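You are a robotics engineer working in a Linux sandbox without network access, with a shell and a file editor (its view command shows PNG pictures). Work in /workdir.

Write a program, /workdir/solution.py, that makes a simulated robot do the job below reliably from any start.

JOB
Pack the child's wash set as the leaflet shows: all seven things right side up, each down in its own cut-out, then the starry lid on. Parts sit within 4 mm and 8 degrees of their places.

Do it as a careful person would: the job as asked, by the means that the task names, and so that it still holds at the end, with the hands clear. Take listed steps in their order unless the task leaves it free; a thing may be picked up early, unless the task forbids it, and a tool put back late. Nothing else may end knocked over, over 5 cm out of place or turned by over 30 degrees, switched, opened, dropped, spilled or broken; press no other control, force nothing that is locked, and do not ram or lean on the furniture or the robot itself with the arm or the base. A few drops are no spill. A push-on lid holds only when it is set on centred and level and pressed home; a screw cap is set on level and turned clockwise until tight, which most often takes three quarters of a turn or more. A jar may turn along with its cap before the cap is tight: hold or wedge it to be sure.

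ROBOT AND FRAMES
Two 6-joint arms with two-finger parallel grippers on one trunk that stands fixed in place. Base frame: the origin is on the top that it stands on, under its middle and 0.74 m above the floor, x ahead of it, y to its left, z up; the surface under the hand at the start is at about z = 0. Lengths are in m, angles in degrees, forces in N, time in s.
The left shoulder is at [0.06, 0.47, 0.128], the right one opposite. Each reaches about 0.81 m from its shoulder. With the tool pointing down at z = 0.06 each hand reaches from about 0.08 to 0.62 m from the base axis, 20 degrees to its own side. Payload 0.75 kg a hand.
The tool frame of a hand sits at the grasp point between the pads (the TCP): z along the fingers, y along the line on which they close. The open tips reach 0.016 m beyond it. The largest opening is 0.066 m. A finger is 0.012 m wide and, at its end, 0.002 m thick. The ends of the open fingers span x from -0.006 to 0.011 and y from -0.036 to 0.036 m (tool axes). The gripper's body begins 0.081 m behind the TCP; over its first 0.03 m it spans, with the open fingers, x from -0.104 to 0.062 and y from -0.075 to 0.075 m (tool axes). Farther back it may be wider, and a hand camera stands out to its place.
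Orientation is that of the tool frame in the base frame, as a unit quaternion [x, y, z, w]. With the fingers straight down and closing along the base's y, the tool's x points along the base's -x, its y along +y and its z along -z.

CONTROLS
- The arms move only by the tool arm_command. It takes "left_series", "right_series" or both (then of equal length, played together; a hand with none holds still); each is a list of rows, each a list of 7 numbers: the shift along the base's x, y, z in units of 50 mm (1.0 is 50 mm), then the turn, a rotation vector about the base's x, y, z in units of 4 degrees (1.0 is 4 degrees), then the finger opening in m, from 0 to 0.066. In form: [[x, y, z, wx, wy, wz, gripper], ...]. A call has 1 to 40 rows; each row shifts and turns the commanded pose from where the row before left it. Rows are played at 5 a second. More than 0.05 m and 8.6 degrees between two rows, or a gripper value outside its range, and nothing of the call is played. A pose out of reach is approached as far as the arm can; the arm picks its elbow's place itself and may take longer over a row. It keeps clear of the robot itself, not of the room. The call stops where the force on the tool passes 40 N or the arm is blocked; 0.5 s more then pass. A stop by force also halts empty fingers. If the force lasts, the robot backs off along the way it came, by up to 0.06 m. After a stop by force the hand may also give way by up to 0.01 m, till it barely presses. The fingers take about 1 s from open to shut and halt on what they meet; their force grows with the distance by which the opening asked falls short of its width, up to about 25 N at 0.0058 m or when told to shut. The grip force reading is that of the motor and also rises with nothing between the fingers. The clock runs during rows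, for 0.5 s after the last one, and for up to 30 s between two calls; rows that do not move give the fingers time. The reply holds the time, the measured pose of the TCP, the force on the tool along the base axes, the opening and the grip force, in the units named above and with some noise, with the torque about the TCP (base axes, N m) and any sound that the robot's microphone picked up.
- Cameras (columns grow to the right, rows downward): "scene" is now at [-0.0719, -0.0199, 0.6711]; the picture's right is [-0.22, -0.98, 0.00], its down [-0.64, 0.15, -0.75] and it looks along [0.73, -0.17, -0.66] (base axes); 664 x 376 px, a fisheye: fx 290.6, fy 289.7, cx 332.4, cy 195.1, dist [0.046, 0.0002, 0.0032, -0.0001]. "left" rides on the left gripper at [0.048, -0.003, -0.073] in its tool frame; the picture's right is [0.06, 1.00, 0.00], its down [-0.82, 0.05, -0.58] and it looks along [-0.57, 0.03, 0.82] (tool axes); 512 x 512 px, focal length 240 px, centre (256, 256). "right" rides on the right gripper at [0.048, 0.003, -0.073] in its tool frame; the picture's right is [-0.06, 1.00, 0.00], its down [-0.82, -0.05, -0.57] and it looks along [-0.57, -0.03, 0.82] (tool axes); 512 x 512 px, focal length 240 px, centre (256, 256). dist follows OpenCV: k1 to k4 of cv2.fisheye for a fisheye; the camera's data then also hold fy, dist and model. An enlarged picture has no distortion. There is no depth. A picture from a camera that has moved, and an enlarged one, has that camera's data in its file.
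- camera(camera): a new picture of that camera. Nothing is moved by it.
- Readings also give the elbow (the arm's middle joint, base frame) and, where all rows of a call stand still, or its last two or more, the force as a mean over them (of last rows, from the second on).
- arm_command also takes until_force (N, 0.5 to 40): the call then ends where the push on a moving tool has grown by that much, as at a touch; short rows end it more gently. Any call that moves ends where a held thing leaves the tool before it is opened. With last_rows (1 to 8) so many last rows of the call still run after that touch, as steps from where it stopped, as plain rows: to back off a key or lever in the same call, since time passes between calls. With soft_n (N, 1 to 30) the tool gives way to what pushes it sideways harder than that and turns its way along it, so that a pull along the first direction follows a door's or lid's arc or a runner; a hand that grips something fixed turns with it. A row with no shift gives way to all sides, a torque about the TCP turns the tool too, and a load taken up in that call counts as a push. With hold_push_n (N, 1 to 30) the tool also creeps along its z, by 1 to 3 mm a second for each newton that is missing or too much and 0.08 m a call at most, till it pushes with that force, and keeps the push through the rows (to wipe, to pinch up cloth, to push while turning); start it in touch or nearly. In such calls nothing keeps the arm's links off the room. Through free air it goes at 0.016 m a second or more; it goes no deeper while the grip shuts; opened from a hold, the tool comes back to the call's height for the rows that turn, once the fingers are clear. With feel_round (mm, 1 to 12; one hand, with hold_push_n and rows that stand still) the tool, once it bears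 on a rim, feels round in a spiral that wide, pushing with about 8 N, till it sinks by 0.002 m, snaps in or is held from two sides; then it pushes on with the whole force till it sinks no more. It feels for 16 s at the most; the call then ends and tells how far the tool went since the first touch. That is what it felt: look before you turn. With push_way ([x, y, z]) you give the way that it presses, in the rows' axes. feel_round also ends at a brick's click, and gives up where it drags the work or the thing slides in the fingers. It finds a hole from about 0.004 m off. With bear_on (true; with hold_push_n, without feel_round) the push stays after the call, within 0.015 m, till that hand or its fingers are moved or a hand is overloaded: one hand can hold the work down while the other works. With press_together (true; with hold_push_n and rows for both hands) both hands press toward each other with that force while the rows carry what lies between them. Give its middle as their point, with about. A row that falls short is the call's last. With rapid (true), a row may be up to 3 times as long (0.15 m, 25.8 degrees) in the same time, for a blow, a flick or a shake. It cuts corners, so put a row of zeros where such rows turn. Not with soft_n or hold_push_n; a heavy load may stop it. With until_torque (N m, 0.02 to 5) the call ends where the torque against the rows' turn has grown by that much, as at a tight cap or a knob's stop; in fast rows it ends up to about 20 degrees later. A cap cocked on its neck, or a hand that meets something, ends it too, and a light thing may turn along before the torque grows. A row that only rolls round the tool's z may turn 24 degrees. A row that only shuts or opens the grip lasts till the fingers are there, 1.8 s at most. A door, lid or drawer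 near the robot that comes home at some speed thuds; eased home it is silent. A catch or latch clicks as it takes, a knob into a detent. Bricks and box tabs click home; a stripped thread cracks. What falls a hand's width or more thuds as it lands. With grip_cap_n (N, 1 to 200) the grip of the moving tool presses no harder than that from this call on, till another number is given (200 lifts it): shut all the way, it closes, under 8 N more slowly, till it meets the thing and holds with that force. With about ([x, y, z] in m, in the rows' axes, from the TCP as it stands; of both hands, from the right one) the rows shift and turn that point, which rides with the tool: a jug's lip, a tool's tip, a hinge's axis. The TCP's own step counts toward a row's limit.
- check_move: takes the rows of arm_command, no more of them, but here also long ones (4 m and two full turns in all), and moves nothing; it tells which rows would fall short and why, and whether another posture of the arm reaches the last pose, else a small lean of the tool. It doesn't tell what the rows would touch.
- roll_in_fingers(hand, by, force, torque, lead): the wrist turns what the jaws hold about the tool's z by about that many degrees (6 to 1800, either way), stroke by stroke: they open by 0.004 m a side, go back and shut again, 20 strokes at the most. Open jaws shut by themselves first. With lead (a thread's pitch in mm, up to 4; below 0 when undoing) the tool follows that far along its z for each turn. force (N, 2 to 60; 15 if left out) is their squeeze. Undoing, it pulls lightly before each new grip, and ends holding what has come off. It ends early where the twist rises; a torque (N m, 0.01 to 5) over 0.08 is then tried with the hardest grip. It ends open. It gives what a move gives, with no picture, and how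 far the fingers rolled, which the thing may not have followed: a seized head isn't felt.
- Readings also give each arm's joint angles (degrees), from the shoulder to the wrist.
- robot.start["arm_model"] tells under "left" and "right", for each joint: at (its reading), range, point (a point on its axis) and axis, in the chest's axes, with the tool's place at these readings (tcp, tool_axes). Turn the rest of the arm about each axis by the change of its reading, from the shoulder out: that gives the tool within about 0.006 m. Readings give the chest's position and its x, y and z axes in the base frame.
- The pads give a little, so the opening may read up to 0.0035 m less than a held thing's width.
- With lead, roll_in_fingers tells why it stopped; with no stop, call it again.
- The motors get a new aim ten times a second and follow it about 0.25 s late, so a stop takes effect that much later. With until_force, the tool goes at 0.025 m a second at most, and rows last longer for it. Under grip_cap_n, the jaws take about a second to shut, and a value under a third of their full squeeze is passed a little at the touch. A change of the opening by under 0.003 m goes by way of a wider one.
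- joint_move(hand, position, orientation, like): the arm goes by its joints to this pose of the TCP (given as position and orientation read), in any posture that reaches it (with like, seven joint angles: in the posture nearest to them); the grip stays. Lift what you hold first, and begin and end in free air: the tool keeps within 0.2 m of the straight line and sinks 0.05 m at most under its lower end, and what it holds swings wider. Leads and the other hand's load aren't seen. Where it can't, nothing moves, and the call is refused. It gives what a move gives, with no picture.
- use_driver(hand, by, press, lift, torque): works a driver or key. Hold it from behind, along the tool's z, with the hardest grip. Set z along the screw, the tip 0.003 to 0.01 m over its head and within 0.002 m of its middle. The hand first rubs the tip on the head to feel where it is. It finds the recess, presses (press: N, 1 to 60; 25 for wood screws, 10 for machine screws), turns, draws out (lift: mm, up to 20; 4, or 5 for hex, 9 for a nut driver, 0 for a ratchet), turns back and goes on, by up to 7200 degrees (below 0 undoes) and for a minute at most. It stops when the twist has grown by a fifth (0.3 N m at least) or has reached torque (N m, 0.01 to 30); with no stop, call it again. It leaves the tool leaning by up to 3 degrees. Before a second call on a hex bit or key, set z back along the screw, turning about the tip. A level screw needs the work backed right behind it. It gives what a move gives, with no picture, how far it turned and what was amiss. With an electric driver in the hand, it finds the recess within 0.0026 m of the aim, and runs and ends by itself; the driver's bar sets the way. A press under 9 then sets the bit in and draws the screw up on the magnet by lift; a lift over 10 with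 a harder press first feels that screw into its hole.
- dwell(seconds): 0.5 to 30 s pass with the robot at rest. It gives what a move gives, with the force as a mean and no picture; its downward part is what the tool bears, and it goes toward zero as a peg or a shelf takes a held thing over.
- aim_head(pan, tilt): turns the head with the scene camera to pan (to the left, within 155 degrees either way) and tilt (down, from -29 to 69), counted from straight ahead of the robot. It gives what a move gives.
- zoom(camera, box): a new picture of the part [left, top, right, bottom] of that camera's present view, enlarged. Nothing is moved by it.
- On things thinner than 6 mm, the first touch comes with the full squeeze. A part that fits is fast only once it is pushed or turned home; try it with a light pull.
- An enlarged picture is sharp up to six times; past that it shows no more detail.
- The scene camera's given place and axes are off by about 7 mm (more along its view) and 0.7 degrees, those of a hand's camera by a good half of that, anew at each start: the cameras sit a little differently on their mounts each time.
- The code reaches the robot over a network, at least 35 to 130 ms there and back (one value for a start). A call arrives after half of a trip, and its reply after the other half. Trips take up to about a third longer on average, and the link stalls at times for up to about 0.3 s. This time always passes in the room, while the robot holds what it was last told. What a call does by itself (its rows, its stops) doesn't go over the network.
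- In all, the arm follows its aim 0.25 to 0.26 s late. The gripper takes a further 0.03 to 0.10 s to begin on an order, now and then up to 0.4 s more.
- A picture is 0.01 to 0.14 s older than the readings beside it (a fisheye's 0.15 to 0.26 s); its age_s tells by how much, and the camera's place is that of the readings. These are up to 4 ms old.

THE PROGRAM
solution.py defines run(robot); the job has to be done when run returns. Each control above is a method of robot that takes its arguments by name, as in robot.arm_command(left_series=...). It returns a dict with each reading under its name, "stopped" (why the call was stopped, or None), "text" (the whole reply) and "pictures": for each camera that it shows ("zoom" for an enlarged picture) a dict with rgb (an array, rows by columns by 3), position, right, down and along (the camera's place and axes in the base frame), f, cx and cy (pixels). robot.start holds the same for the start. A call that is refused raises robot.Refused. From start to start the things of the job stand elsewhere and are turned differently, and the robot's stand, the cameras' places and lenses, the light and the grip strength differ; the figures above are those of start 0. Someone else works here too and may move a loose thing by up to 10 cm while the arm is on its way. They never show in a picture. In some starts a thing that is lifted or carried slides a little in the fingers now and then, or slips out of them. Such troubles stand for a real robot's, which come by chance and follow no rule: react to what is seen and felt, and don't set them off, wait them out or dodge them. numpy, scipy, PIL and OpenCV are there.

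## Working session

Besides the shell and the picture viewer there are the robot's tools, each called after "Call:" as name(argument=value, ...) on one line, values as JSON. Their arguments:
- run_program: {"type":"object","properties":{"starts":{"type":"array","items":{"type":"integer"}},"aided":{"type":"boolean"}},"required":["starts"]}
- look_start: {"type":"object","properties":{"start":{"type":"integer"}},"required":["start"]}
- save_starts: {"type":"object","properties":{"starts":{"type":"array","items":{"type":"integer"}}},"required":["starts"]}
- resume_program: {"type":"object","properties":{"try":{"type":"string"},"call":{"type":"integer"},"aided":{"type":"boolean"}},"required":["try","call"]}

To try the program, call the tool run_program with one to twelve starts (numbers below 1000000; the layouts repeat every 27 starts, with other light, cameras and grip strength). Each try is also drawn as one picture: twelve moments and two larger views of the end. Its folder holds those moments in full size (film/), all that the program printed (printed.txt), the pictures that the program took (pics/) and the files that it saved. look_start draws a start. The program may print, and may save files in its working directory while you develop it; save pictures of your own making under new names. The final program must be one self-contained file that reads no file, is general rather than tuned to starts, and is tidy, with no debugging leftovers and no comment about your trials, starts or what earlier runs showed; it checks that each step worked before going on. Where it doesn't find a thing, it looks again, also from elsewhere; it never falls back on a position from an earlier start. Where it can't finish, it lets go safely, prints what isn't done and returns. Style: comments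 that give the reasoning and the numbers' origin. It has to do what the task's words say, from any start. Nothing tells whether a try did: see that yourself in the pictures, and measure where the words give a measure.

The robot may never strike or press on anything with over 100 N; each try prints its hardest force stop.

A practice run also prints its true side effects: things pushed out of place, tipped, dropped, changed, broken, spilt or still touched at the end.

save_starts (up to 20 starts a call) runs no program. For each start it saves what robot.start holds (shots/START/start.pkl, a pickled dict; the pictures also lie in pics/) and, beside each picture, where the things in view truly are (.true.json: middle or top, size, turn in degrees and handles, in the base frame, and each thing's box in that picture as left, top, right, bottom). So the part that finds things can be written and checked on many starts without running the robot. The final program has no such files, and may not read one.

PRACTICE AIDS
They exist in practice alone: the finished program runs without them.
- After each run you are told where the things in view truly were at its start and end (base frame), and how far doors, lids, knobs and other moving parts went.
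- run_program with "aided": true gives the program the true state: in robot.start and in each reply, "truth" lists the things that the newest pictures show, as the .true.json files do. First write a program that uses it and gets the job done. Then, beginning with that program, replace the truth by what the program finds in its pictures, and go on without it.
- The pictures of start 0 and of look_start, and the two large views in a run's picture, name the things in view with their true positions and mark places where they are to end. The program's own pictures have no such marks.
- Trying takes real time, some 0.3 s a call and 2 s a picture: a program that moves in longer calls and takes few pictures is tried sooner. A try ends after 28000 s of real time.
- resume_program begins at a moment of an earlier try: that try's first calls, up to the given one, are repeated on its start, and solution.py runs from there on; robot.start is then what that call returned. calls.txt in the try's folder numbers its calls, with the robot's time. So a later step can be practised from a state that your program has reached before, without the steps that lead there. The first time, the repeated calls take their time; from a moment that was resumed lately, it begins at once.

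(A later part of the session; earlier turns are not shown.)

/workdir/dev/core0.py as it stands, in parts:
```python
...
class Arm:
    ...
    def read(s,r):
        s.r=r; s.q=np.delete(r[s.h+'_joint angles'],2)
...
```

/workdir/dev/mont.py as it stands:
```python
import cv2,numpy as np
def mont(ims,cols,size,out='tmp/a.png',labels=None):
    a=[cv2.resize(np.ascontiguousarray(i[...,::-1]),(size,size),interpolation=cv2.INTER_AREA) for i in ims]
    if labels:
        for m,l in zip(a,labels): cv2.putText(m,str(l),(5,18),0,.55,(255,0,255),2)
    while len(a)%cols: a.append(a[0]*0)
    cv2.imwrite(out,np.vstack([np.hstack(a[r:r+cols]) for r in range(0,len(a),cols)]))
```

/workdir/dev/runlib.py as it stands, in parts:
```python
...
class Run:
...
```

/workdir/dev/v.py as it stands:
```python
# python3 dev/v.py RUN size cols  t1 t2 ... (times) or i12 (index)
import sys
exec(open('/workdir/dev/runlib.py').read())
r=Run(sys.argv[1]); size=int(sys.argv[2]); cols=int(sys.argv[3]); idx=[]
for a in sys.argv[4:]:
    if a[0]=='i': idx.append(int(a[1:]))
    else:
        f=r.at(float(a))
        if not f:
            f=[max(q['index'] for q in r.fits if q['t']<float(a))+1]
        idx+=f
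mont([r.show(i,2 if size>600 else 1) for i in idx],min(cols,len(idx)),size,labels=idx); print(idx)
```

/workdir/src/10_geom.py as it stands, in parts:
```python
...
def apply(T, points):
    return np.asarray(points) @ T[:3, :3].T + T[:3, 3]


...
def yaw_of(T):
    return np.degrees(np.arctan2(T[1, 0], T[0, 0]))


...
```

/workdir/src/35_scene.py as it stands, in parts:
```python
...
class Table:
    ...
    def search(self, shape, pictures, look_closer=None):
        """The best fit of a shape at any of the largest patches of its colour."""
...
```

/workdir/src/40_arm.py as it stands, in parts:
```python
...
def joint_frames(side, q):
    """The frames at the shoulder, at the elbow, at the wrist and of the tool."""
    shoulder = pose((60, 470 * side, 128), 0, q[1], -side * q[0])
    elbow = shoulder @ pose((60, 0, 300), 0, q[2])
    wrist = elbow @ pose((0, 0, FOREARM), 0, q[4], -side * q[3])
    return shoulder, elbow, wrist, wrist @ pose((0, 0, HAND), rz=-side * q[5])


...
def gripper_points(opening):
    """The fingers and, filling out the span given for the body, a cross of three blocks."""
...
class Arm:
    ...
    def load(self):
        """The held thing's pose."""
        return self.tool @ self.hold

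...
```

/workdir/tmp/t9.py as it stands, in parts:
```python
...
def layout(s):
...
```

```bash
cd /workdir; cp -r src hist/src5; ls runs | tail -20; grep -v -E "settle|search" runs/018_start46/log.txt | awk '$1>=640' | cut -c1-220 | head -80
```

```text
015_start10
015_start11
016_start2
016_start3
016_start5
016_start8
017_start3
018_start39
018_start40
018_start41
018_start42
018_start43
018_start44
018_start45
018_start46
018_start47
018_start48
018_start49
018_start50
020_start3
 647.0 MOVE soap carton left 2.01 False lean 18.09 opening 52 goal [420.0 240.0 0.0 0.0 0.0 -30.0]
 647.0 travel left [220.0 482.6 95.8] via None gap 29.45 of 8 rows 15
 664.5 sight soap carton 0.35 0.76 78 [-21.5 35.1 24.8 69.0 -75.6 73.4]
 664.5 MOVE soap carton left 8.42 False lean 6.34 opening 62 goal [312.0 240.0 31.0 -0.0 -90.0 -0.0]
 664.5 travel left [230.4 511.9 113.6] via None gap 8.06 of 5.10 rows 16
 676.4 sight soap carton 0.77 0.77 60 [6.4 -3.7 11.7 -0.3 2.7 -7.9]
 676.4 MOVE soap carton left 8.38 False lean 1.56 opening 62 goal [312.0 240.0 31.0 -0.0 -90.0 -0.0]
 676.4 travel left [220.2 496.8 113.2] via None gap 25.17 of 8 rows 3
 685.4 sight soap carton 0.81 0.58 68 [-5.8 -6.0 24.0 -178.9 10.0 -9.2]
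 685.4 SETBACK I can't make out how the soap carton lies
 685.4 travel left [300.0 380.0 300.0] via None gap 39.76 of 8 rows 10
 695.5 MOVE cream tin left 0.16 True lean 7.90 opening 66 goal [208.1 -1.5 5.0 0.0 0.0 -59.2]
 695.5 travel left [61.3 92.8 95.6] via None gap 14.60 of 8 rows 19
 704.5 sight cream tin 0.79 0.97 35 [-0.4 3.9 -8.2 4.7 -3.5 -1.3]
 707.8 track cream tin 0.83 30 [0.3 -0.2 -0.2 -0.2 -0.6 -0.1]
 710.7 track cream tin 0.86 31 [1.3 -0.1 -0.3 0.2 -1.0 -0.0]
 714.1 gripped cream tin 46.70 [-0.3 0.1 -0.4 -0.0 -0.8 -0.3]
 716.1 held cream tin 0.96 27 [0.4 0.2 -0.9 0.4 -0.7 -0.1] sd [0.4 0.2 0.4 0.7 1.0 0.8] 46.70
 716.1 travel left [210.6 -2.9 94.2] via [300.0 200.0 94.2] gap 11.30 of 8 rows 21
 721.6 held cream tin 0.96 26 [0.1 0.1 -0.2 0.1 -0.3 -0.0] sd [0.5 0.3 0.5 0.9 1.4 0.8] 46.70
 721.6 box sight 0.00 0.88 182 [-1.6 -0.9 -3.6 -0.6 0.8 0.2]
 721.6   lined 1.64 [-1.6 -0.3 50.1 0.2 -1.0 -0.1]
 725.0 held cream tin 0.85 22 [-1.8 -1.1 2.1 -3.5 6.0 0.0] sd [0.6 0.4 0.6 1.0 1.3 0.8] 46.70
 725.0 box 0.80 95 [1.2 0.5 0.0 0.3 -0.3 0.4] sd [0.1 0.0 0.2 0.2 0.1 0.1]
 725.0   lined 2.71 [-2.7 -0.9 3.9 -3.6 5.6 -0.5]
 728.1 held cream tin 0.77 20 [-0.1 0.0 0.2 -0.3 0.6 0.0] sd [0.4 0.3 0.5 0.8 1.0 0.8] 46.70
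 728.1 box 0.89 111 [-0.8 0.2 0.3 -0.3 0.4 -0.2] sd [0.1 0.0 0.1 0.1 0.1 0.1]
 728.1   lined 0.81 [0.8 -0.6 -0.7 -0.1 -0.0 -0.2]
 730.4 held cream tin 0.77 20 [-0.8 -0.3 0.7 -1.0 1.6 0.0] sd [0.5 0.3 0.5 0.8 1.0 0.8] 46.70
 730.4 box 0.76 75 [0.0 -0.0 -0.6 -0.0 -0.0 -0.0] sd [0.1 0.0 0.2 0.2 0.1 0.1]
 730.4   lowered 5.44 [-0.5 -0.4 3.9 -0.8 2.8 -0.0] [-3.5, 9.6, 2.1]
 735.4 box sight 0.00 0.89 192 [1.5 -1.6 0.4 -0.3 -0.0 -0.1]
 735.4 seat cream tin 0.81 29 [0.9 -0.2 -1.5 -0.0 0.2 0.2]
 735.4 travel left [300.0 380.0 300.0] via None gap 28.74 of 8 rows 20
 740.7 MOVE bath boat left 0.27 True lean 7.79 opening 54 goal [206.3 -83.2 5.0 0.0 0.0 -89.0]
 740.7 travel left [501.9 316.8 94.0] via None gap 20.48 of 8 rows 11
 746.4 sight bath boat 0.88 0.89 102 [10.2 9.3 -1.4 2.0 -0.9 -0.1]
 748.3 track bath boat 0.87 100 [-1.3 -0.4 -0.2 0.3 -0.3 0.0]
 750.1 track bath boat 0.93 99 [-0.8 -0.8 -0.3 -0.3 -0.6 0.2]
 751.8 gripped bath boat 34.70 [-0.3 0.0 -1.0 -0.4 -0.8 0.6]
 753.9 held bath boat 0.95 83 [0.3 0.1 2.1 -0.2 0.4 0.1] sd [0.1 0.1 0.1 0.2 0.2 0.1] 34.70
 753.9 travel left [206.0 -76.7 92.8] via [300.0 200.0 92.8] gap 15.66 of 8 rows 24
 760.0 held bath boat 0.78 63 [-0.1 -0.1 0.0 -0.4 -0.0 0.3] sd [0.1 0.2 0.2 0.4 0.3 0.2] 34.70
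 760.0 box sight 0.00 0.88 46 [-0.5 -0.6 1.1 -0.9 1.3 -0.2]
 760.0   lined 2.81 [1.7 -2.5 47.0 0.5 -1.1 0.5]
 765.7 held bath boat 0.72 58 [-0.1 0.1 0.3 -0.1 -0.3 0.3] sd [0.1 0.1 0.1 0.4 0.3 0.2] 34.70
 765.7 box 0.73 33 [0.1 1.2 -0.6 0.2 0.0 0.1] sd [0.4 0.5 0.8 0.4 0.4 0.3]
 765.7   lined 0.94 [0.0 -0.8 2.4 0.7 -1.9 -0.3]
 769.4 held bath boat 0.72 58 [0.2 -0.0 -0.1 -0.3 -0.2 0.5] sd [0.1 0.1 0.1 0.4 0.3 0.3] 34.70
 769.4 box 0.71 35 [-0.4 0.1 -0.1 0.3 0.2 0.1] sd [0.3 0.5 0.7 0.3 0.3 0.3]
 769.4   lined 0.92 [0.9 -0.3 1.7 0.2 -0.1 0.1]
 772.7 held bath boat 0.61 51 [0.4 -0.0 -0.6 -0.4 0.2 0.0] sd [0.2 0.2 0.2 0.4 0.3 0.3] 35.00
 772.7 box 0.82 28 [1.2 -0.5 -0.3 -0.2 -0.0 0.1] sd [1.1 0.6 1.0 0.3 0.4 0.3]
 772.7   lowered 1.94 [0.5 0.7 1.3 0.2 1.1 -0.7] [-3.9, 13.1, 0.3]
 777.2 box sight 0.00 0.98 65 [-0.1 -1.6 -3.0 0.4 -1.1 -0.1]
 777.2 seat bath boat 0.59 68 [-0.2 0.6 -0.1 -1.2 0.7 -0.0]
 777.2 travel left [300.0 380.0 300.0] via None gap 29.37 of 8 rows 23
 783.1 MOVE soap carton left 1.45 False lean 8.74 opening 52 goal [420.0 240.0 0.0 0.0 0.0 -30.0]
 783.1 travel left [220.4 478.0 94.3] via None gap 33.46 of 8 rows 15
 793.7 sight soap carton 0.52 0.52 54 [-3.3 15.5 -5.6 2.2 -0.4 0.5]
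 793.7 MOVE soap carton left 0.29 True lean 1.50 opening 62 goal [206.6 75.8 5.0 0.0 0.0 91.0]
 793.7 travel left [220.1 486.6 93.7] via None gap 8.69 of 8 rows 29
 808.7 sight soap carton 0.88 0.99 103 [-3.5 -0.0 -3.8 0.6 2.6 0.2]
 821.1 track soap carton 0.88 71 [0.9 -3.7 -7.2 0.8 -0.6 0.9]
 830.6 SETBACK the left arm was stopped: stopped in row 11 (left hand): the force on the tool passed its limit at 59 N (the readings are from after the stop); the commanded pose is now the measured one
 833.5 travel left [300.0 380.0 300.0] via [230.0 130.0 300.0] gap 0 of 8 rows None
 833.5 SETBACK the left arm has no clear way
 833.5 travel left [300.0 380.0 300.0] via [230.0 130.0 300.0] gap 0 of 8 rows None
 833.5 SETBACK the left arm has no clear way
 833.5 travel left [300.0 380.0 300.0] via [230.0 130.0 300.0] gap 0 of 8 rows None
 833.5 SETBACK the left arm has no clear way
 833.5 travel left [300.0 380.0 300.0] via [230.0 130.0 300.0] gap 0 of 8 rows None
 833.5 SETBACK the left arm has no clear way
 833.5 travel left [300.0 380.0 300.0] via [230.0 130.0 300.0] gap 0 of 8 rows None
 833.5 SETBACK the left arm has no clear way
 833.5 travel left [300.0 380.0 300.0] via [230.0 130.0 300.0] gap 0 of 8 rows None
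 833.5 SETBACK the left arm has no clear way
 833.5 travel left [300.0 380.0 300.0] via [230.0 130.0 300.0] gap 0 of 8 rows None
 833.5 SETBACK the left arm has no clear way
 833.5 travel left [300.0 380.0 300.0] via [230.0 130.0 300.0] gap 0 of 8 rows None
```

```bash
cd /workdir; cat runs/018_start46/printed.txt | head -60; tail -30 runs/018_start46/calls.txt | cut -c1-250; cat dev/runlib.py dev/lib.py dev/build.py dev/exp.py
```

```text
Setback: I lost sight of the balm tin.
Setback: the left arm was stopped: stopped in row 7 (left hand): the held thing left the tool; the commanded pose is now the measured one.
Setback: the fingers closed to 0 mm on the soap carton.
Setback: the fingers closed to 0 mm on the soap carton.
Setback: the left arm was stopped: stopped in row 13 (left hand): the force on the tool passed its limit at 40 N (the readings are from after the stop); the commanded pose is now the measured one.
Setback: I can't make out how the soap carton lies.
Setback: the fingers closed to 0 mm on the soap carton.
Setback: I can't make out how the soap carton lies.
Setback: I can't make out how the soap carton lies.
Setback: the left arm was stopped: stopped in row 11 (left hand): the force on the tool passed its limit at 59 N (the readings are from after the stop); the commanded pose is now the measured one.
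Setback: the left arm has no clear way.
Setback: the left arm has no clear way.
Setback: the left arm has no clear way.
Setback: the left arm has no clear way.
Setback: the left arm has no clear way.
Setback: the left arm has no clear way.
Setback: the left arm has no clear way.
Setback: the left arm has no clear way.
Setback: the left arm has no clear way.
Setback: the left arm has no clear way.
Not done: soap carton, lid.
time 833.5
371 764.5 s arm_command
372 765.7 s arm_command
373 765.9 s zoom
374 768.2 s arm_command
375 769.4 s arm_command
376 769.6 s zoom
377 772.7 s arm_command
378 772.8 s zoom
379 775.3 s arm_command
380 777.2 s arm_command
381 777.3 s zoom
382 783.1 s arm_command
383 783.2 s zoom
384 783.4 s zoom
385 784.5 s zoom
386 793.7 s arm_command
387 793.9 s zoom
388 808.7 s arm_command
389 808.8 s zoom
390 810.8 s arm_command
391 813.6 s arm_command
392 816.2 s arm_command
393 818.7 s arm_command
394 821.1 s arm_command
395 821.3 s zoom
396 823.6 s arm_command
397 827.8 s arm_command
398 830.6 s arm_command
399 831.4 s joint_move
400 833.5 s arm_command
exec(open('/workdir/dev/lib.py').read())
import json,os
from PIL import Image
class Run:
    def __init__(s,name):
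        s.dir="/workdir/runs/"+name
        d=pickle.load(open(s.dir+'/fits.pkl','rb')); s.fits,s.moves=d[:2]; s.locates=d[2] if len(d)>2 else []
        s.files=[f for f in sorted(glob.glob(s.dir+'/pics/*.png'),key=lambda f:int(os.path.basename(f).split('_')[0])) if not os.path.basename(f).startswith('000_')]
    def data(s,i):
        f=s.files[i]; j=json.load(open(f[:-4]+'.json')); j['rgb']=np.array(Image.open(f).convert('RGB')); return j
    def picture(s,rec):
        j=s.data(rec['index']); p=Picture(j,rec['place'],rec['gain']); p.draw=[]
        p.hidden=cv2.imdecode(rec['hidden'],0); return p
    def shape(s,rec):
        n=rec['name']
        if n=='box': return Box({t:o for t,o in CUT_OUTS.items() if t.name in rec['cuts']})
        if n=='fingers': return Fingers(40)
        return [t for t in THINGS+[LID] if t.name==n][0]
    def show(s,i,scale=1,hid=False):
        recs=[r for r in s.fits if r['index']==i]
        if not recs: return s.data(i)['rgb']
        p=s.picture(recs[0]); last={}
        for r in recs:
            if r['name'] not in last or r['share']>last[r['name']]['share']: last[r['name']]=r
        p.draw=[r['draw'] for r in last.values()]
        if hid: p.rgb[cv2.imdecode(recs[-1]['hidden'],0)>0]*=0.6
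        return overlay(p,scale)
    def at(s,t,name=None):
        return sorted({r['index'] for r in s.fits+s.locates if abs(r['t']-t)<0.06 and (name is None or r['name']==name)})
import glob,pickle,sys,time
for f in sorted(glob.glob('/workdir/src/[1-8]*.py')): exec(compile(open(f).read(),f,'exec'))
np.set_printoptions(precision=2,suppress=True,linewidth=200)
sys.path.insert(0,'/workdir/dev')
from mont import mont
def overlay(p,scale=1):
    im=cv2.resize(np.clip(p.rgb,0,255).astype('u1'),None,fx=scale,fy=scale)
    for px,seen,found,hits,*_ in p.draw:
        for a,b,f,h in zip(px,seen,found,hits):
            q=tuple((((b if h else a)+.5)*scale*16-8).astype(int).tolist())
            cv2.circle(im,q,20,(0,255,0) if h else (255,0,0) if f else (0,0,255),-1,cv2.LINE_AA,4)
    return im
import glob,sys
final='final' in sys.argv
t=''.join(open(f).read() for f in sorted(glob.glob('/workdir/src/*.py')))
if final: t=''.join(l for l in t.splitlines(True) if '#DBG' not in l)
open('/workdir/solution.py','w').write(t); compile(t,'solution.py','exec'); print(len(t.splitlines()),'lines')
# python3 dev/exp.py FILE : builds solution.py from the library plus an experiment's run()
import glob,sys
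t=''.join(open(f).read() for f in sorted(glob.glob('/workdir/src/[1-8]*.py')))+'\n'+open(sys.argv[1]).read()
open('/workdir/solution.py','w').write(t); compile(t,'solution.py','exec')
```

```bash
cd /workdir; cat > tmp/m1.py <<'E'
exec(open('/workdir/dev/runlib.py').read())
r=Run(sys.argv[1]); t0,t1=float(sys.argv[2]),float(sys.argv[3])
for m in r.moves:
    t,hand,start,path,cmd,end,bias,_,way,free,force=m
    if t0<=t<=t1:
        side=1 if hand=='left' else -1
        print('%.1f'%t,hand,len(path),'goal',path[-1].round(1),'miss',(end-path[-1]).round(1),'bias',bias.round(1),'tool',joint_frames(side,end)[3][:3,3].round(0),force)
E
python3 tmp/m1.py 018_start46 775 840; python3 dev/v.py 018_start46 400 4 793.7 808.7 821.1; ls runs/018_start46 runs/018_start46/film
```

```text
777.2 left 4 goal [ 75.1  42.9  50.2   2.5  78.9 -14.3] miss [ 0.  -0.  -0.1  0.   0.2 -0.4] bias [ 0.  -0.1  0.1 -0.  -0.3  0.1] tool [200. -88.  94.] [0.7, -1.0, -5.2]
783.1 left 23 goal [ 20.3 -19.2  95.5   3.8 102.9  21.7] miss [-0.1 -0.2 -0.3  0.1  0.  -0.2] bias [ 0.  -0.1  0.1 -0.  -0.3  0.1] tool [292. 370. 305.] [1.5, -0.6, -1.4]
793.7 left 15 goal [ -4.5 -27.7 142.9   4.   74.4 -89.9] miss [ 0.  -0.1  0.  -0.2 -0.3  0.2] bias [ 0.1 -0.   0.2 -0.1 -0.3  0.1] tool [213. 469.  97.] [0.3, -1.5, 3.6]
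808.7 left 29 goal [ -7.9 -36.3 147.7   4.3  68.2  87.4] miss [-0.3  0.2  0.2  0.  -0.1 -0.6] bias [ 0.1 -0.   0.2 -0.  -0.2  0.1] tool [212. 478.  95.] [-3.9, 0.8, -0.8]
810.8 left 4 goal [ -5.3 -30.  154.6   1.6  54.3  90.8] miss [-1.9 -4.6 -4.4  1.8  9.4 -3. ] bias [ 0.2 -0.1  0.2 -0.  -0.2  0.3] tool [213. 478.  80.] [-0.3, 2.5, 4.6]
813.6 left 9 goal [ -7.7 -16.3 146.7   3.4  63.7  87.9] miss [-1.3 -4.3 -3.4  0.8  8.3 -1.2] bias [ 0.6  0.3  0.6 -0.4 -0.6  0.7] tool [213. 480.  75.] [-5.9, -0.7, -1.9]
816.2 left 8 goal [ -9.   -5.1 139.8   4.2  72.1  85.7] miss [-0.3 -4.1 -2.   0.4  7.  -0. ] bias [ 1.   0.7  1.  -0.7 -1.   1.1] tool [214. 479.  70.] [-5.0, -0.4, 1.6]
818.7 left 7 goal [ -9.7   3.5 134.4   4.6  79.1  83.3] miss [ 0.  -3.6 -1.4  0.1  6.5  0.5] bias [ 1.1  1.1  1.4 -0.8 -1.4  1.1] tool [216. 480.  68.] [-5.3, -1.8, -0.6]
821.1 left 7 goal [-10.   11.2 129.8   4.7  85.5  80.7] miss [ 0.2 -3.5 -0.   0.3  5.4  0.5] bias [ 1.1  1.5  1.5 -0.9 -1.5  0.9] tool [215. 479.  64.] [-4.7, -1.7, 1.6]
823.6 left 13 goal [ -6.  -25.6 158.8   2.8  44.8  90.1] miss [ -3.5  13.9 -18.6   2.   32.6  -6.8] bias [ 1.   1.5  1.5 -1.  -1.5  0.7] tool [207. 478.  68.] [6.1, 1.3, -1.1]
827.8 left 13 goal [ -9.9  16.3 133.1   4.8  77.4  84.8] miss [-0.5  9.7 -9.2 -0.  26.4 -1.2] bias [ 1.4  1.1  1.5 -1.4 -1.5  1.1] tool [205. 480.  56.] [-4.8, -0.8, 4.2]
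833.5 left 5 goal [  6.8  28.8 125.6  10.5 127.1  60.5] miss [ 1.5  0.6  1.7 -1.4 -3.   1.2] bias [ 1.5  0.7  1.5 -1.4 -1.5  1.5] tool [179. 426. 123.] [2.8, -0.1, -9.8]
[150, 151, 152]
runs/018_start46:
calls.txt
film
film.png
fits.pkl
log.txt
pics
printed.txt
solution.py

runs/018_start46/film:
00_0s.png
01_33s.png
02_71s.png
03_95s.png
04_139s.png
05_174s.png
06_255s.png
07_324s.png
08_462s.png
09_582s.png
10_760s.png
11_834s.png
```

```bash
cd /workdir; cat tmp/e7.py; cat tmp/g7.py; cat tmp/t9.py; python3 - <<'E'
import pickle
s=pickle.load(open('/workdir/shots/0/start.pkl','rb'))
import pprint; pprint.pprint(s['arm_model']['left'])
E
```

```text
def run(robot):
    job=Job(robot); job.clear_both(); rng=np.random.default_rng(1); out=[]
    for n in range(900):
        a=job.arms[n%4==3]
        while True:
            if n%3: r,az=rng.uniform(100,260),np.radians(rng.uniform(-110,70))*a.side; p=a.shoulder[:2]+r*np.array([np.cos(az),np.sin(az)])
            else: r,az=rng.uniform(60,200),np.radians(rng.uniform(-60,120))*a.side; p=r*np.array([np.cos(az),np.sin(az)])
            T=tool_pose((*p,rng.choice([27,27,40,93])),rng.uniform(-180,180),rng.choice([0,8,16,24,36,-8,-16,-24])); q=joints_for(a.side,T)
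            if comfortable(q): break
        last=joint_frames(a.side,a.command)[3]; rows=[]; op=rng.choice([40,66])
        path=[joint_frames(a.side,a.command+(qq-a.command))[3] for qq in np.linspace(a.command,joints_for(a.side,shifted(T,[0,0,60])) if joints_for(a.side,shifted(T,[0,0,60])) is not None else q,5)[1:]]+[T]
        for U in path:
            step=np.r_[(U-last)[:3,3],to_step(U@inverse(last))[3:]]; rows.append((step/[50,50,50,4,4,4]).tolist()+[op/1000]); last=U
        r=robot.check_move(**{a.hand+'_series':rows}); out.append((a.side,T,q,op,{k:v for k,v in r.items() if k not in('truth','pictures')}))
        if n<12: print(T[:3,3],out[-1][-1])
    pickle.dump(out,open('checks.pkl','wb'))
exec(open('/workdir/dev/lib.py').read())
import re
from scipy.optimize import differential_evolution as de
D=pickle.load(open('runs/020_start3/checks.pkl','rb')); S=[];Y=[]
for side,T,q,op,r in D:
    if np.linalg.norm(T[:2,3]-[60,470*side])>270: continue
    m=re.search(r'row 5: ([^;]*); short by ([\d.]+) m',r['text']); Y.append(1000*float(m[2]) if m else 0)
    P=apply(T,gripper_points(op))-[60,470*side,0]
    S.append((P,apply(pose(rz=side*q[0]),P),np.degrees(np.arctan2(T[1,3]-470*side,T[0,3]-60))*side))
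Y=np.array(Y); P=np.array([s[0] for s in S]); Q=np.array([s[1] for s in S]); AZ=np.array([s[2] for s in S])
def box(P,lo,hi):
    b=abs(P-(np.array(lo)+hi)/2)-(np.array(hi)-lo)/2
    return (np.linalg.norm(np.maximum(b,0),axis=-1)+np.minimum(b.max(-1),0)).min(1)
def rep(name,g):
    bad=Y>0; th=g[bad].max(); print(name,'threshold for none missed %.0f'%th,'rejected good',(g[~bad]<=th).sum(),'of',(~bad).sum(),'bad',bad.sum(), 'top bad',np.sort(g[bad])[::-1][:6])
for H in(100,130,160,190,220,260): rep('cyl %d'%H,box(P,(0,0,0),(0,0,H)))
def loss(x,f):
    g=f(x); bad=Y>0; return (1/(1+np.exp(-np.clip(g[bad]/2,-30,30)))).sum()*3+(1/(1+np.exp(np.clip(g[~bad]/2,-30,30)))).sum()
for name,f,b in(('rot box',lambda x:box(Q,(-50,-x[1],0),(x[0],x[1],x[2]))-x[3],[(0,120),(0,120),(60,300),(0,100)]),
   ('rot box+plate',lambda x:np.minimum(box(Q,(-50,-x[1],0),(x[0],x[1],x[2]))-x[3],box(P,(-x[4],-x[4],0),(x[4],x[4],x[5]))-x[6]),[(0,120),(0,120),(60,300),(0,100),(0,120),(0,100),(0,120)]),
   ('cyl+plate',lambda x:np.minimum(box(P,(0,0,0),(0,0,x[0]))-x[1],box(P,(-x[2],-x[2],0),(x[2],x[2],x[3]))-x[4]),[(60,300),(0,130),(0,120),(0,100),(0,120)])):
    r=de(loss,b,args=(f,),seed=0,maxiter=25,popsize=8); g=f(r.x); print(name,r.x,r.fun,'false accept',(g[Y>0]>0).sum(),np.sort(Y[(g>0)&(Y>0)]),'false reject',(g[Y==0]<=0).sum())
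print()
G=gripper_points(66); nf=22*4
parts={'fingers':list(range(nf))+list(range(nf+24,nf+46)),'rail':list(range(nf,nf+8))+list(range(nf+46,len(G))),'camera':range(nf+8,nf+16),'bracket':range(nf+16,nf+24)}
def f(x):
    return np.min([box(Q[:,list(ix)],(-30,-x[1],0),(x[0],x[1],x[2]))-x[3+k] for k,ix in enumerate(parts.values())],0)
r=de(loss,[(0,80),(0,80),(60,300)]+[(-50,130)]*4,args=(f,),seed=0,maxiter=40,popsize=8); g=f(r.x); print(r.x,r.fun,'false accept',(g[Y>0]>0).sum(),np.sort(Y[(g>0)&(Y>0)]),'false reject',(g[Y==0]<=0).sum())
J=np.array([d[2] for d in D if np.linalg.norm(d[1][:2,3]-[60,470*d[0]])<=270])
for lo in range(120,172,4):
    s=(J[:,2]>=lo)&(J[:,2]<lo+4); print(lo,s.sum(),(Y[s]>0).sum())
exec(open('dev/lib.py').read())
import json
names={'shampoo':'travel shampoo','soap carton':'honey soap carton','lid':'starry lid'}
class R: pass
def layout(s):
    r=R(); r.start=pickle.load(open(f'shots/{s}/start.pkl','rb')); tr={}
    for c in('scene','left','right'):
        j=json.load(open(f'shots/{s}/pics/000_{c}.true.json')); tr.update({t['name']:t for t in (j if isinstance(j,list) else j['things'])})
    P=lambda n:pose(np.r_[tr[n]['centre'][:2],0]*1e3,rz=tr[n]['yaw'])
    t=Table(r); t.box_place=P('wash set box'); t.edges={'left':565}
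    if 'wash set leaflet' in tr: t.leaflet=P('wash set leaflet')@pose(rz=90)@pose((-96.5,0,0))
    t.places={th:P(names.get(th.name,th.name)) for th in THINGS+[LID] if names.get(th.name,th.name) in tr}
    t.edges['left']=max(565,max(X[1,3] for X in t.places.values())+100)
    return t,[Arm(r,'left'),Arm(r,'right')]
if __name__=='__main__':
  for s in map(int,sys.argv[1:]):
    t,arms=layout(s); o=[]; t0=time.time()
    for th in THINGS+[LID]:
        if th not in t.places: o.append('?'); continue
        w=''
        try:
            for k in range(3):
                m=Planner(t,arms,th).plan(); T=t.places[th]@m.grasp
                w+='%s%+.0f/%.1f%s'%(m.arm.hand[0],np.degrees(np.arcsin(-m.grasp[2,0])),m.cost,'' if m.opening>=min(66,th.width+18) else 'n')
                if m.final: break
                t.places[th]=m.goal; w+='>'
        except Setback as e: w+='FAIL'
        o.append(w); pass
        if th is not LID: t.set_packed(th,HOMES[th])
    print(s,'  '.join(o),'%.0fs'%(time.time()-t0),flush=True)
{'at': [41.79, 11.93, 0.0, 77.42, 0.01, 91.98, 41.41],
 'axis': [[0.0, 0.0, -1.0],
          [0.6664, 0.7456, 0.0],
          [0.0, 0.0, 0.0],
          [0.6664, 0.7456, 0.0],
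          [-0.7456, 0.6663, -0.0114],
          [0.6664, 0.7456, -0.0002],
          [0.0175, -0.0153, 0.9997]],
 'point': [[0.06, 0.47, -0.048],
           [0.06, 0.47, 0.0],
           [0.06, 0.47, 0.0],
           [0.1497, 0.3898, 0.2812],
           [0.2988, 0.2566, 0.2835],
           [0.3734, 0.1899, 0.2847],
           [0.3715, 0.1916, 0.1799]],
 'range': [[-175.0, 175.0],
           [-104.0, 70.0],
           [0.0, 0.0],
           [2.0, 178.0],
           [-175.0, 175.0],
           [-105.0, 126.0],
           [-175.0, 175.0]],
 'slides': [False, False, False, False, False, False, False],
 'tcp': [0.3699, 0.193, 0.085],
 'tool_axes': [[-0.9998, 0.0057, 0.0168],
               [0.0059, 0.9999, 0.0152],
               [-0.0167, 0.0153, -0.9997]]}
```

```bash
cd /workdir; cat > tmp/g8.py <<'E'
exec(open('/workdir/dev/lib.py').read())
import re
D=pickle.load(open('runs/020_start3/checks.pkl','rb')); R=[]
print(D[0][-1])
for side,T,q,op,r in D:
    if np.linalg.norm(T[:2,3]-[60,470*side])>270: continue
    m=re.search(r'row 5: ([^;]*); short by ([\d.]+) m',r['text']); y=1000*float(m[2]) if m else 0
    P=apply(T,gripper_points(op))-[60,470*side,0]
    g=np.hypot(np.hypot(P[:,0],P[:,1]),np.maximum(P[:,2]-130,0)).min()-80
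    R.append((q[2],g,y,q[4],abs(q[5]),abs(q[3])))
R=np.array(R)
qs=[100,135,140,143,146,149,152,156,170]; gs=[-100,-10,0,10,20,30,45,300]
print('q2\\gap',gs)
for a,b in zip(qs,qs[1:]):
    print(a,' '.join('%3d/%-3d'%((s:=(R[:,0]>=a)&(R[:,0]<b)&(R[:,1]>=c)&(R[:,1]<d)).dot(R[:,2]>0) if 0 else ((s:=(R[:,0]>=a)&(R[:,0]<b)&(R[:,1]>=c)&(R[:,1]<d))&(R[:,2]>0)).sum(),s.sum()) for c,d in zip(gs,gs[1:])))
print(R[(R[:,2]>0)&(R[:,1]>0)].round(0))
E
python3 tmp/g8.py; cat > tmp/t10.py <<'E'
exec(open('tmp/t9.py').read().split("if __name__")[0])
for s in range(27):
    t,arms=layout(s)
    d={th.name:min(np.linalg.norm((p[:3,3]-a.shoulder)[:2]) for a in arms) for th,p in t.places.items()}
    print(s,'min %s %.0f'%min(d.items(),key=lambda x:x[1]),'max %s %.0f'%max(d.items(),key=lambda x:x[1]), 'box',t.box_place[:2,3].round(0),round(yaw_of(t.box_place)))
E
python3 tmp/t10.py
```

```text
{'stopped': None, 'text': 'every row is in reach', 'every row is in reach': ''}
q2\gap [-100, -10, 0, 10, 20, 30, 45, 300]
100   0/0     0/0     0/0     0/0     0/0     0/0     0/72 
135   0/0     0/0     0/0     0/0     0/0     0/2     0/73 
140   0/0     0/0     0/0     1/1     0/2     0/11    0/45 
143   0/0     0/0     2/2     1/2     1/4     1/12    0/24 
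146   1/1     3/4     4/7     3/9     0/5     0/16    0/15 
149   6/6     6/9     3/9     7/12    1/7     0/8     0/7  
152  13/24    4/11   12/15    7/12    0/6     0/6     0/5  
156  41/108  12/19   10/14    1/4     0/3     0/6     0/2  
[[152.  12.  43.  50.  57.   9.]
 [146.   2.  14.  83. 161.   9.]
 [155.  19.   7.  47. 123.   9.]
 [156.   4.  22.  50. 109.  32.]
 [152.  17.  15.  51.  82.   0.]
 [153.  19.  30.  50. 115.  21.]
 [147.  11.  12.  73. 144.   5.]
 [153.   1.  31.  55.  60.   9.]
 [152.  18.  37.  51. 130.   8.]
 [141.  11.  14.  88. 163.  12.]
 [151.   2.  62.  66.  29.  16.]
 [151.  18.  26.  56. 134.   7.]
 [152.  18.  35.  53. 142.   7.]
 [153.   4.  32.  52. 112.   0.]
 [149.  19.  61.  62. 152.  17.]
 [145.   4.  11.  79. 146.  15.]
 [151.   8.  21.  57. 147.   6.]
 [154.  10.  17.  48. 105.   0.]
 [147.  12.  10.  71.  60.  15.]
 [152.  17.  30.  53. 143.   7.]
 [154.   5.  31.  52.  88.   0.]
 [145.  16.  60.  74. 165.  14.]
 [156.   1.  56.  48.  85.  11.]
 [149.  23.  10.  60.  16.   6.]
 [146.  30.  22.  68. 156.  24.]
 [169.  12.  20.  31.  86.  53.]
 [150.  20.  34.  56. 141.  14.]
 [153.   9.  34.  52.  56.  19.]
 [154.   9.  49.  51.  61.  20.]
 [153.   2.  48.  53. 147.   6.]
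 [157.   2.  42.  48. 115.  33.]
 [154.  13.  16.  48.  55.   0.]
 [145.  20.  11.  76. 149.   9.]
 [160.   3.  14.  39. 115.  20.]
 [152.  15.  13.  52.  76.  10.]
 [155.   5.  39.  55. 120.  29.]
 [154.   9.  19.  48.  83.   0.]
 [153.  10.  11.  52.  46.   8.]
 [159.   0.  34.  42.  81.  22.]
 [148.   9.   6.  71.  65.  16.]
 [148.   7.  11.  68.  80.   9.]
 [163.   1.   5.  38.  87.  35.]
 [161.   1.  39.  44.  38.   6.]
 [157.   1.  61.  58. 141.  40.]
 [154.   6.  31.  52.  91.   0.]
 [150.   7.  11.  69.  43.   0.]
 [159.   2.  32.  49.  46.   7.]
 [144.   9.  13.  86. 156.  17.]
 [147.   3.   9.  82.  25.  11.]
 [160.   2.  20.  43.  29.   5.]
 [155.   5.  56.  48.  95.   0.]
 [151.  12.  33.  55.  46.  16.]
 [157.   7.  26.  48.  55.   8.]
 [152.   4.  44.  55.  54.   8.]]
0 min balm tin 224 max shampoo 481 box [418. -62.] -87
1 min balm tin 144 max cream tin 553 box [297. -16.] 7
2 min cream tin 254 max toothbrush carton 495 box [366.  57.] 90
3 min cream tin 168 max balm tin 539 box [211.  38.] 13
4 min soap carton 223 max toothbrush carton 462 box [380.  17.] -9
5 min bath boat 196 max toothbrush carton 501 box [371.  53.] 180
6 min lid 276 max balm tin 572 box [333.   2.] -89
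7 min bath boat 230 max toothbrush carton 510 box [373.  15.] 180
8 min cream tin 179 max bath boat 562 box [238.  49.] 75
9 min balm tin 211 max shampoo 600 box [304.  32.] -4
10 min tooth gel carton 229 max bath boat 562 box [380. -75.] 13
11 min balm tin 182 max toothbrush carton 621 box [275. -18.] -91
12 min bath boat 257 max toothbrush carton 646 box [329. -28.] -105
13 min cream tin 281 max toothbrush carton 603 box [242.  54.] 86
14 min bath boat 160 max shampoo 574 box [300. 123.] -3
15 min shampoo 205 max cream tin 513 box [401.  36.] 96
16 min shampoo 159 max soap carton 589 box [325. -41.] -1
17 min balm tin 172 max bath boat 628 box [318.  78.] -85
18 min soap carton 201 max bath boat 584 box [ 211. -105.] 3
19 min soap carton 173 max balm tin 571 box [260.  -6.] -89
20 min cream tin 240 max bath boat 604 box [262. -32.] -6
21 min shampoo 218 max toothbrush carton 483 box [387. 107.] 8
22 min soap carton 209 max shampoo 617 box [297.  45.] -89
23 min soap carton 202 max shampoo 609 box [261. -48.] 164
24 min cream tin 196 max soap carton 553 box [238.  72.] 110
25 min bath boat 229 max toothbrush carton 505 box [357.  -5.] -92
26 min lid 295 max toothbrush carton 571 box [387. -89.] 12
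```

```bash
cd /workdir; grep -E "soap|SETBACK" runs/018_start46/log.txt | awk '$1<690' | cut -c1-190 | tail -60; python3 dev/v.py 018_start46 400 4 664.5 676.4 685.4 793.7
```

```text
 305.7 track soap carton 0.45 47 [-1.2 -2.4 0.2 0.6 0.4 0.4]
 307.4 track soap carton 0.57 59 [-0.5 -1.2 0.2 0.0 0.2 0.2]
 309.0 gripped soap carton 43.20 [-0.7 -0.5 -0.3 0.3 0.1 0.1]
 311.6 SETBACK the left arm was stopped: stopped in row 7 (left hand): the held thing left the tool; the commanded pose is now the measured one
 317.1 search soap carton 0.70 0.99 165 [229.1 481.4 14.0] -81.94 tilt 0.72
 317.1 MOVE soap carton left 0.19 True lean 0.72 opening 62 goal [207.0 77.5 5.0 0.0 0.0 90.8]
 323.6 sight soap carton 0.90 0.88 92 [-6.4 14.4 -3.6 0.0 3.6 1.2]
 323.6 MOVE soap carton left 0.21 True lean 3.66 opening 62 goal [207.0 77.5 5.0 0.0 0.0 90.8]
 325.7 sight soap carton 0.82 0.72 75 [1.1 0.4 -5.9 2.2 -0.5 -0.6]
 338.0 track soap carton 0.88 91 [0.0 -2.2 0.6 0.8 -1.9 0.6]
 345.8 track soap carton 0.73 76 [0.8 -1.3 -2.6 0.8 -0.0 0.2]
 356.6 gripped soap carton 0.20 [0.3 20.4 0.1 53.3 -5.7 -0.6]
 356.6 SETBACK the fingers closed to 0 mm on the soap carton
 365.0 search soap carton 0.75 0.98 164 [207.8 478.8 14.7] -84.38 tilt 0.73
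 365.0 MOVE soap carton left 1.84 False lean 18.25 opening 62 goal [380.0 280.0 0.0 0.0 0.0 -30.0]
 376.9 sight soap carton 0.70 0.73 61 [-0.2 11.8 -8.0 1.5 0.6 -0.1]
 397.7 track soap carton 0.77 64 [-2.2 1.8 1.1 1.4 -0.1 0.8]
 412.3 track soap carton 0.29 24 [2.0 0.0 -1.5 -0.5 0.1 -0.2]
 429.2 gripped soap carton 0.00 [-9.1 -27.4 -28.1 -12.6 4.5 0.9]
 429.2 SETBACK the fingers closed to 0 mm on the soap carton
 436.1 search soap carton 0.75 0.98 164 [207.8 478.8 14.7] -84.40 tilt 0.67
 436.1 MOVE soap carton left 2.01 False lean 18.07 opening 52 goal [420.0 240.0 0.0 0.0 0.0 -30.0]
 447.8 sight soap carton 0.57 0.51 37 [-13.6 22.6 -3.2 3.1 2.2 1.0]
 447.8 MOVE soap carton left 1.21 True lean 3.32 opening 62 goal [207.0 77.5 5.0 0.0 0.0 90.8]
 462.1 sight soap carton 0.79 0.73 93 [7.4 -7.5 -8.4 -2.2 -1.5 -0.7]
 483.4 track soap carton 0.29 12 [-0.1 1.0 0.2 0.0 0.4 0.1]
 498.0 SETBACK the left arm was stopped: stopped in row 13 (left hand): the force on the tool passed its limit at 40 N (the readings are from after the stop); the commanded pose is now the m
 508.4 search soap carton 0.75 0.97 162 [208.0 479.4 13.9] -84.34 tilt 0.71
 508.4 MOVE soap carton left 2.01 False lean 18.08 opening 52 goal [420.0 240.0 0.0 0.0 0.0 -30.0]
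 520.0 sight soap carton 0.46 0.73 86 [-18.3 20.1 -3.4 -63.4 56.1 70.5]
 520.0 MOVE soap carton left 3.57 False lean 45.29 opening 62 goal [300.0 240.0 0.0 0.0 0.0 0.0]
 533.0 sight soap carton 0.55 0.53 63 [-11.0 -5.3 1.7 -22.9 -1.9 -171.0]
 533.0 MOVE soap carton left 4.82 False lean 45.02 opening 62 goal [300.0 240.0 0.0 0.0 0.0 180.0]
 542.3 sight soap carton 0.63 0.48 57 [1.2 5.3 0.2 -3.6 0.6 -173.1]
 542.3 SETBACK I can't make out how the soap carton lies
 552.0 search soap carton 0.75 0.99 165 [208.0 479.4 14.0] -84.33 tilt 0.71
 552.0 MOVE soap carton left 2.01 False lean 18.07 opening 52 goal [420.0 240.0 0.0 0.0 0.0 -30.0]
 569.1 sight soap carton 0.38 0.72 73 [-19.5 14.8 10.7 -68.3 60.0 68.3]
 569.1 MOVE soap carton left 4.02 False lean 45.31 opening 62 goal [300.0 240.0 0.0 0.0 0.0 0.0]
 582.0 sight soap carton 0.49 0.58 45 [-2.0 -4.8 3.5 0.0 3.3 6.7]
 591.8 track soap carton 0.02 2 [0.1 -0.6 0.2 0.0 0.2 0.0]
 593.6 track soap carton 0.04 3 [-0.4 -0.2 -1.0 0.0 0.0 0.0]
 596.9 gripped soap carton 0.00 [0.1 -0.5 0.7 0.1 0.8 -0.3]
 596.9 SETBACK the fingers closed to 0 mm on the soap carton
 604.0 search soap carton 0.74 1.00 167 [207.9 479.4 14.0] -84.32 tilt 0.74
 604.0 MOVE soap carton left 2.01 False lean 18.10 opening 52 goal [420.0 240.0 0.0 0.0 0.0 -30.0]
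 614.4 sight soap carton 0.40 0.80 82 [-20.5 11.1 22.7 -69.8 61.8 67.4]
 614.4 MOVE soap carton left 5.20 False lean 45.29 opening 62 goal [300.0 240.0 0.0 0.0 0.0 0.0]
 628.0 sight soap carton 0.49 0.53 62 [-4.3 -6.4 6.3 -1.0 5.8 6.5]
 628.0 MOVE soap carton left 5.69 False lean 45.01 opening 62 goal [300.0 240.0 0.0 0.0 0.0 0.0]
 637.3 sight soap carton 0.67 0.52 57 [-4.9 -6.0 24.2 8.9 -178.4 0.5]
 637.3 SETBACK I can't make out how the soap carton lies
 647.0 search soap carton 0.75 0.99 166 [208.0 479.4 14.0] -84.33 tilt 0.70
 647.0 MOVE soap carton left 2.01 False lean 18.09 opening 52 goal [420.0 240.0 0.0 0.0 0.0 -30.0]
 664.5 sight soap carton 0.35 0.76 78 [-21.5 35.1 24.8 69.0 -75.6 73.4]
 664.5 MOVE soap carton left 8.42 False lean 6.34 opening 62 goal [312.0 240.0 31.0 -0.0 -90.0 -0.0]
 676.4 sight soap carton 0.77 0.77 60 [6.4 -3.7 11.7 -0.3 2.7 -7.9]
 676.4 MOVE soap carton left 8.38 False lean 1.56 opening 62 goal [312.0 240.0 31.0 -0.0 -90.0 -0.0]
 685.4 sight soap carton 0.81 0.58 68 [-5.8 -6.0 24.0 -178.9 10.0 -9.2]
 685.4 SETBACK I can't make out how the soap carton lies
[119, 120, 121, 150]
```

View /workdir/tmp/a.png

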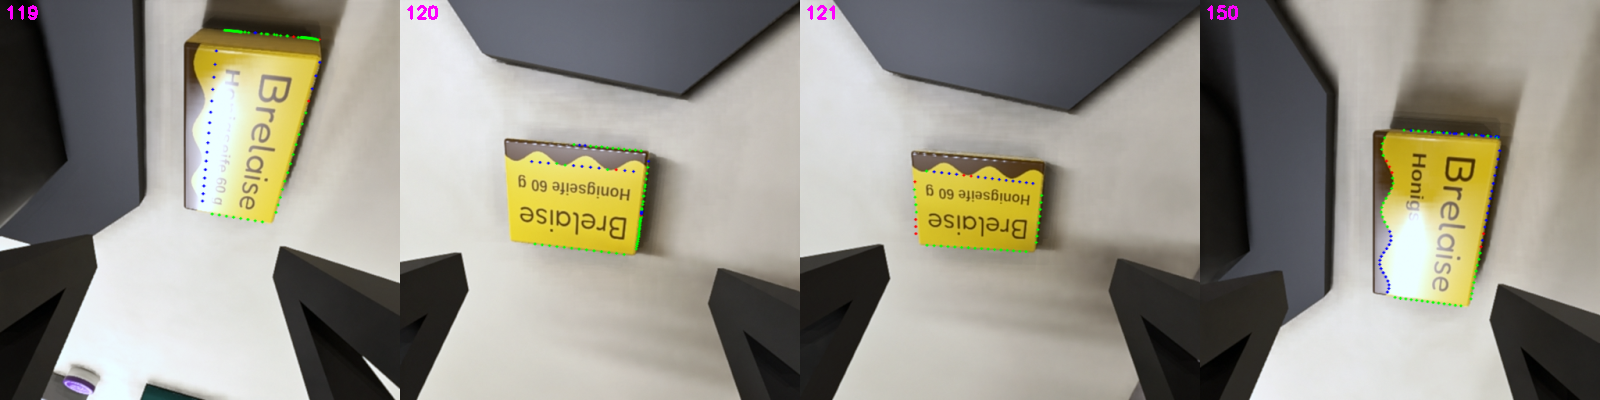

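```bash
cd /workdir; cat > tmp/m2.py <<'E'
exec(open('/workdir/dev/runlib.py').read())
A=[]
for d in sorted(glob.glob('runs/01[5678]_*')):
    try: r=Run(d[5:])
    except Exception as e: continue
    for m in r.moves:
        t,hand,start,path,cmd,end,bias,_,way,free,force=m
        if free: 
            e=abs(end-path[-1]); A.append(e)
            if e.max()>1.6: print(d,t,hand,len(path),path[-1].round(0),(end-path[-1]).round(1))
A=np.array(A); print(len(A),np.percentile(A,[50,90,99],axis=0))
E
python3 tmp/m2.py | cut -c1-150 | grep -v -E "start4[36]"
```

```text
runs/015_start0 64.9 left 20 [ 44.  50.  39.  17.  72. -45.] [ 0.3 -0.6  1.6 -0.6 -0.5  0.3]
runs/015_start0 330.4 left 2 [ 31.  -9. 147.  -4.  16.   7.] [-0.2  0.3 -0.2  1.9 -0.1 -2.1]
runs/016_start2 517.3 left 14 [ 16. -18.  94.   2. 106.  19.] [-0.   1.3  1.6 -0.3 -0.4  0.8]
runs/016_start2 905.5 left 2 [ 98.  16. 130. -30.  72. -32.] [ 0.2 -1.3 -0.1 -0.3  1.6  0.3]
runs/016_start2 906.9 left 3 [ 99.  17. 129. -30.  73. -32.] [ 0.5 -1.1 -0.2 -0.5  1.9  0.9]
runs/016_start8 243.9 left 4 [  79.  -19.  166. -103.   28.  132.] [ 0.  -0.4 -0.4  1.8 -0.4 -1.4]
runs/018_start50 57.4 left 14 [32. 42. 52. -3. 80. 33.] [ 0.   0.9 -1.7 -0.2  1.3  0.1]
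2542 [[0.09 0.14 0.19 0.11 0.21 0.15]
 [0.29 0.46 0.6  0.32 0.64 0.47]
 [1.22 8.88 3.46 1.38 7.72 2.12]]
```

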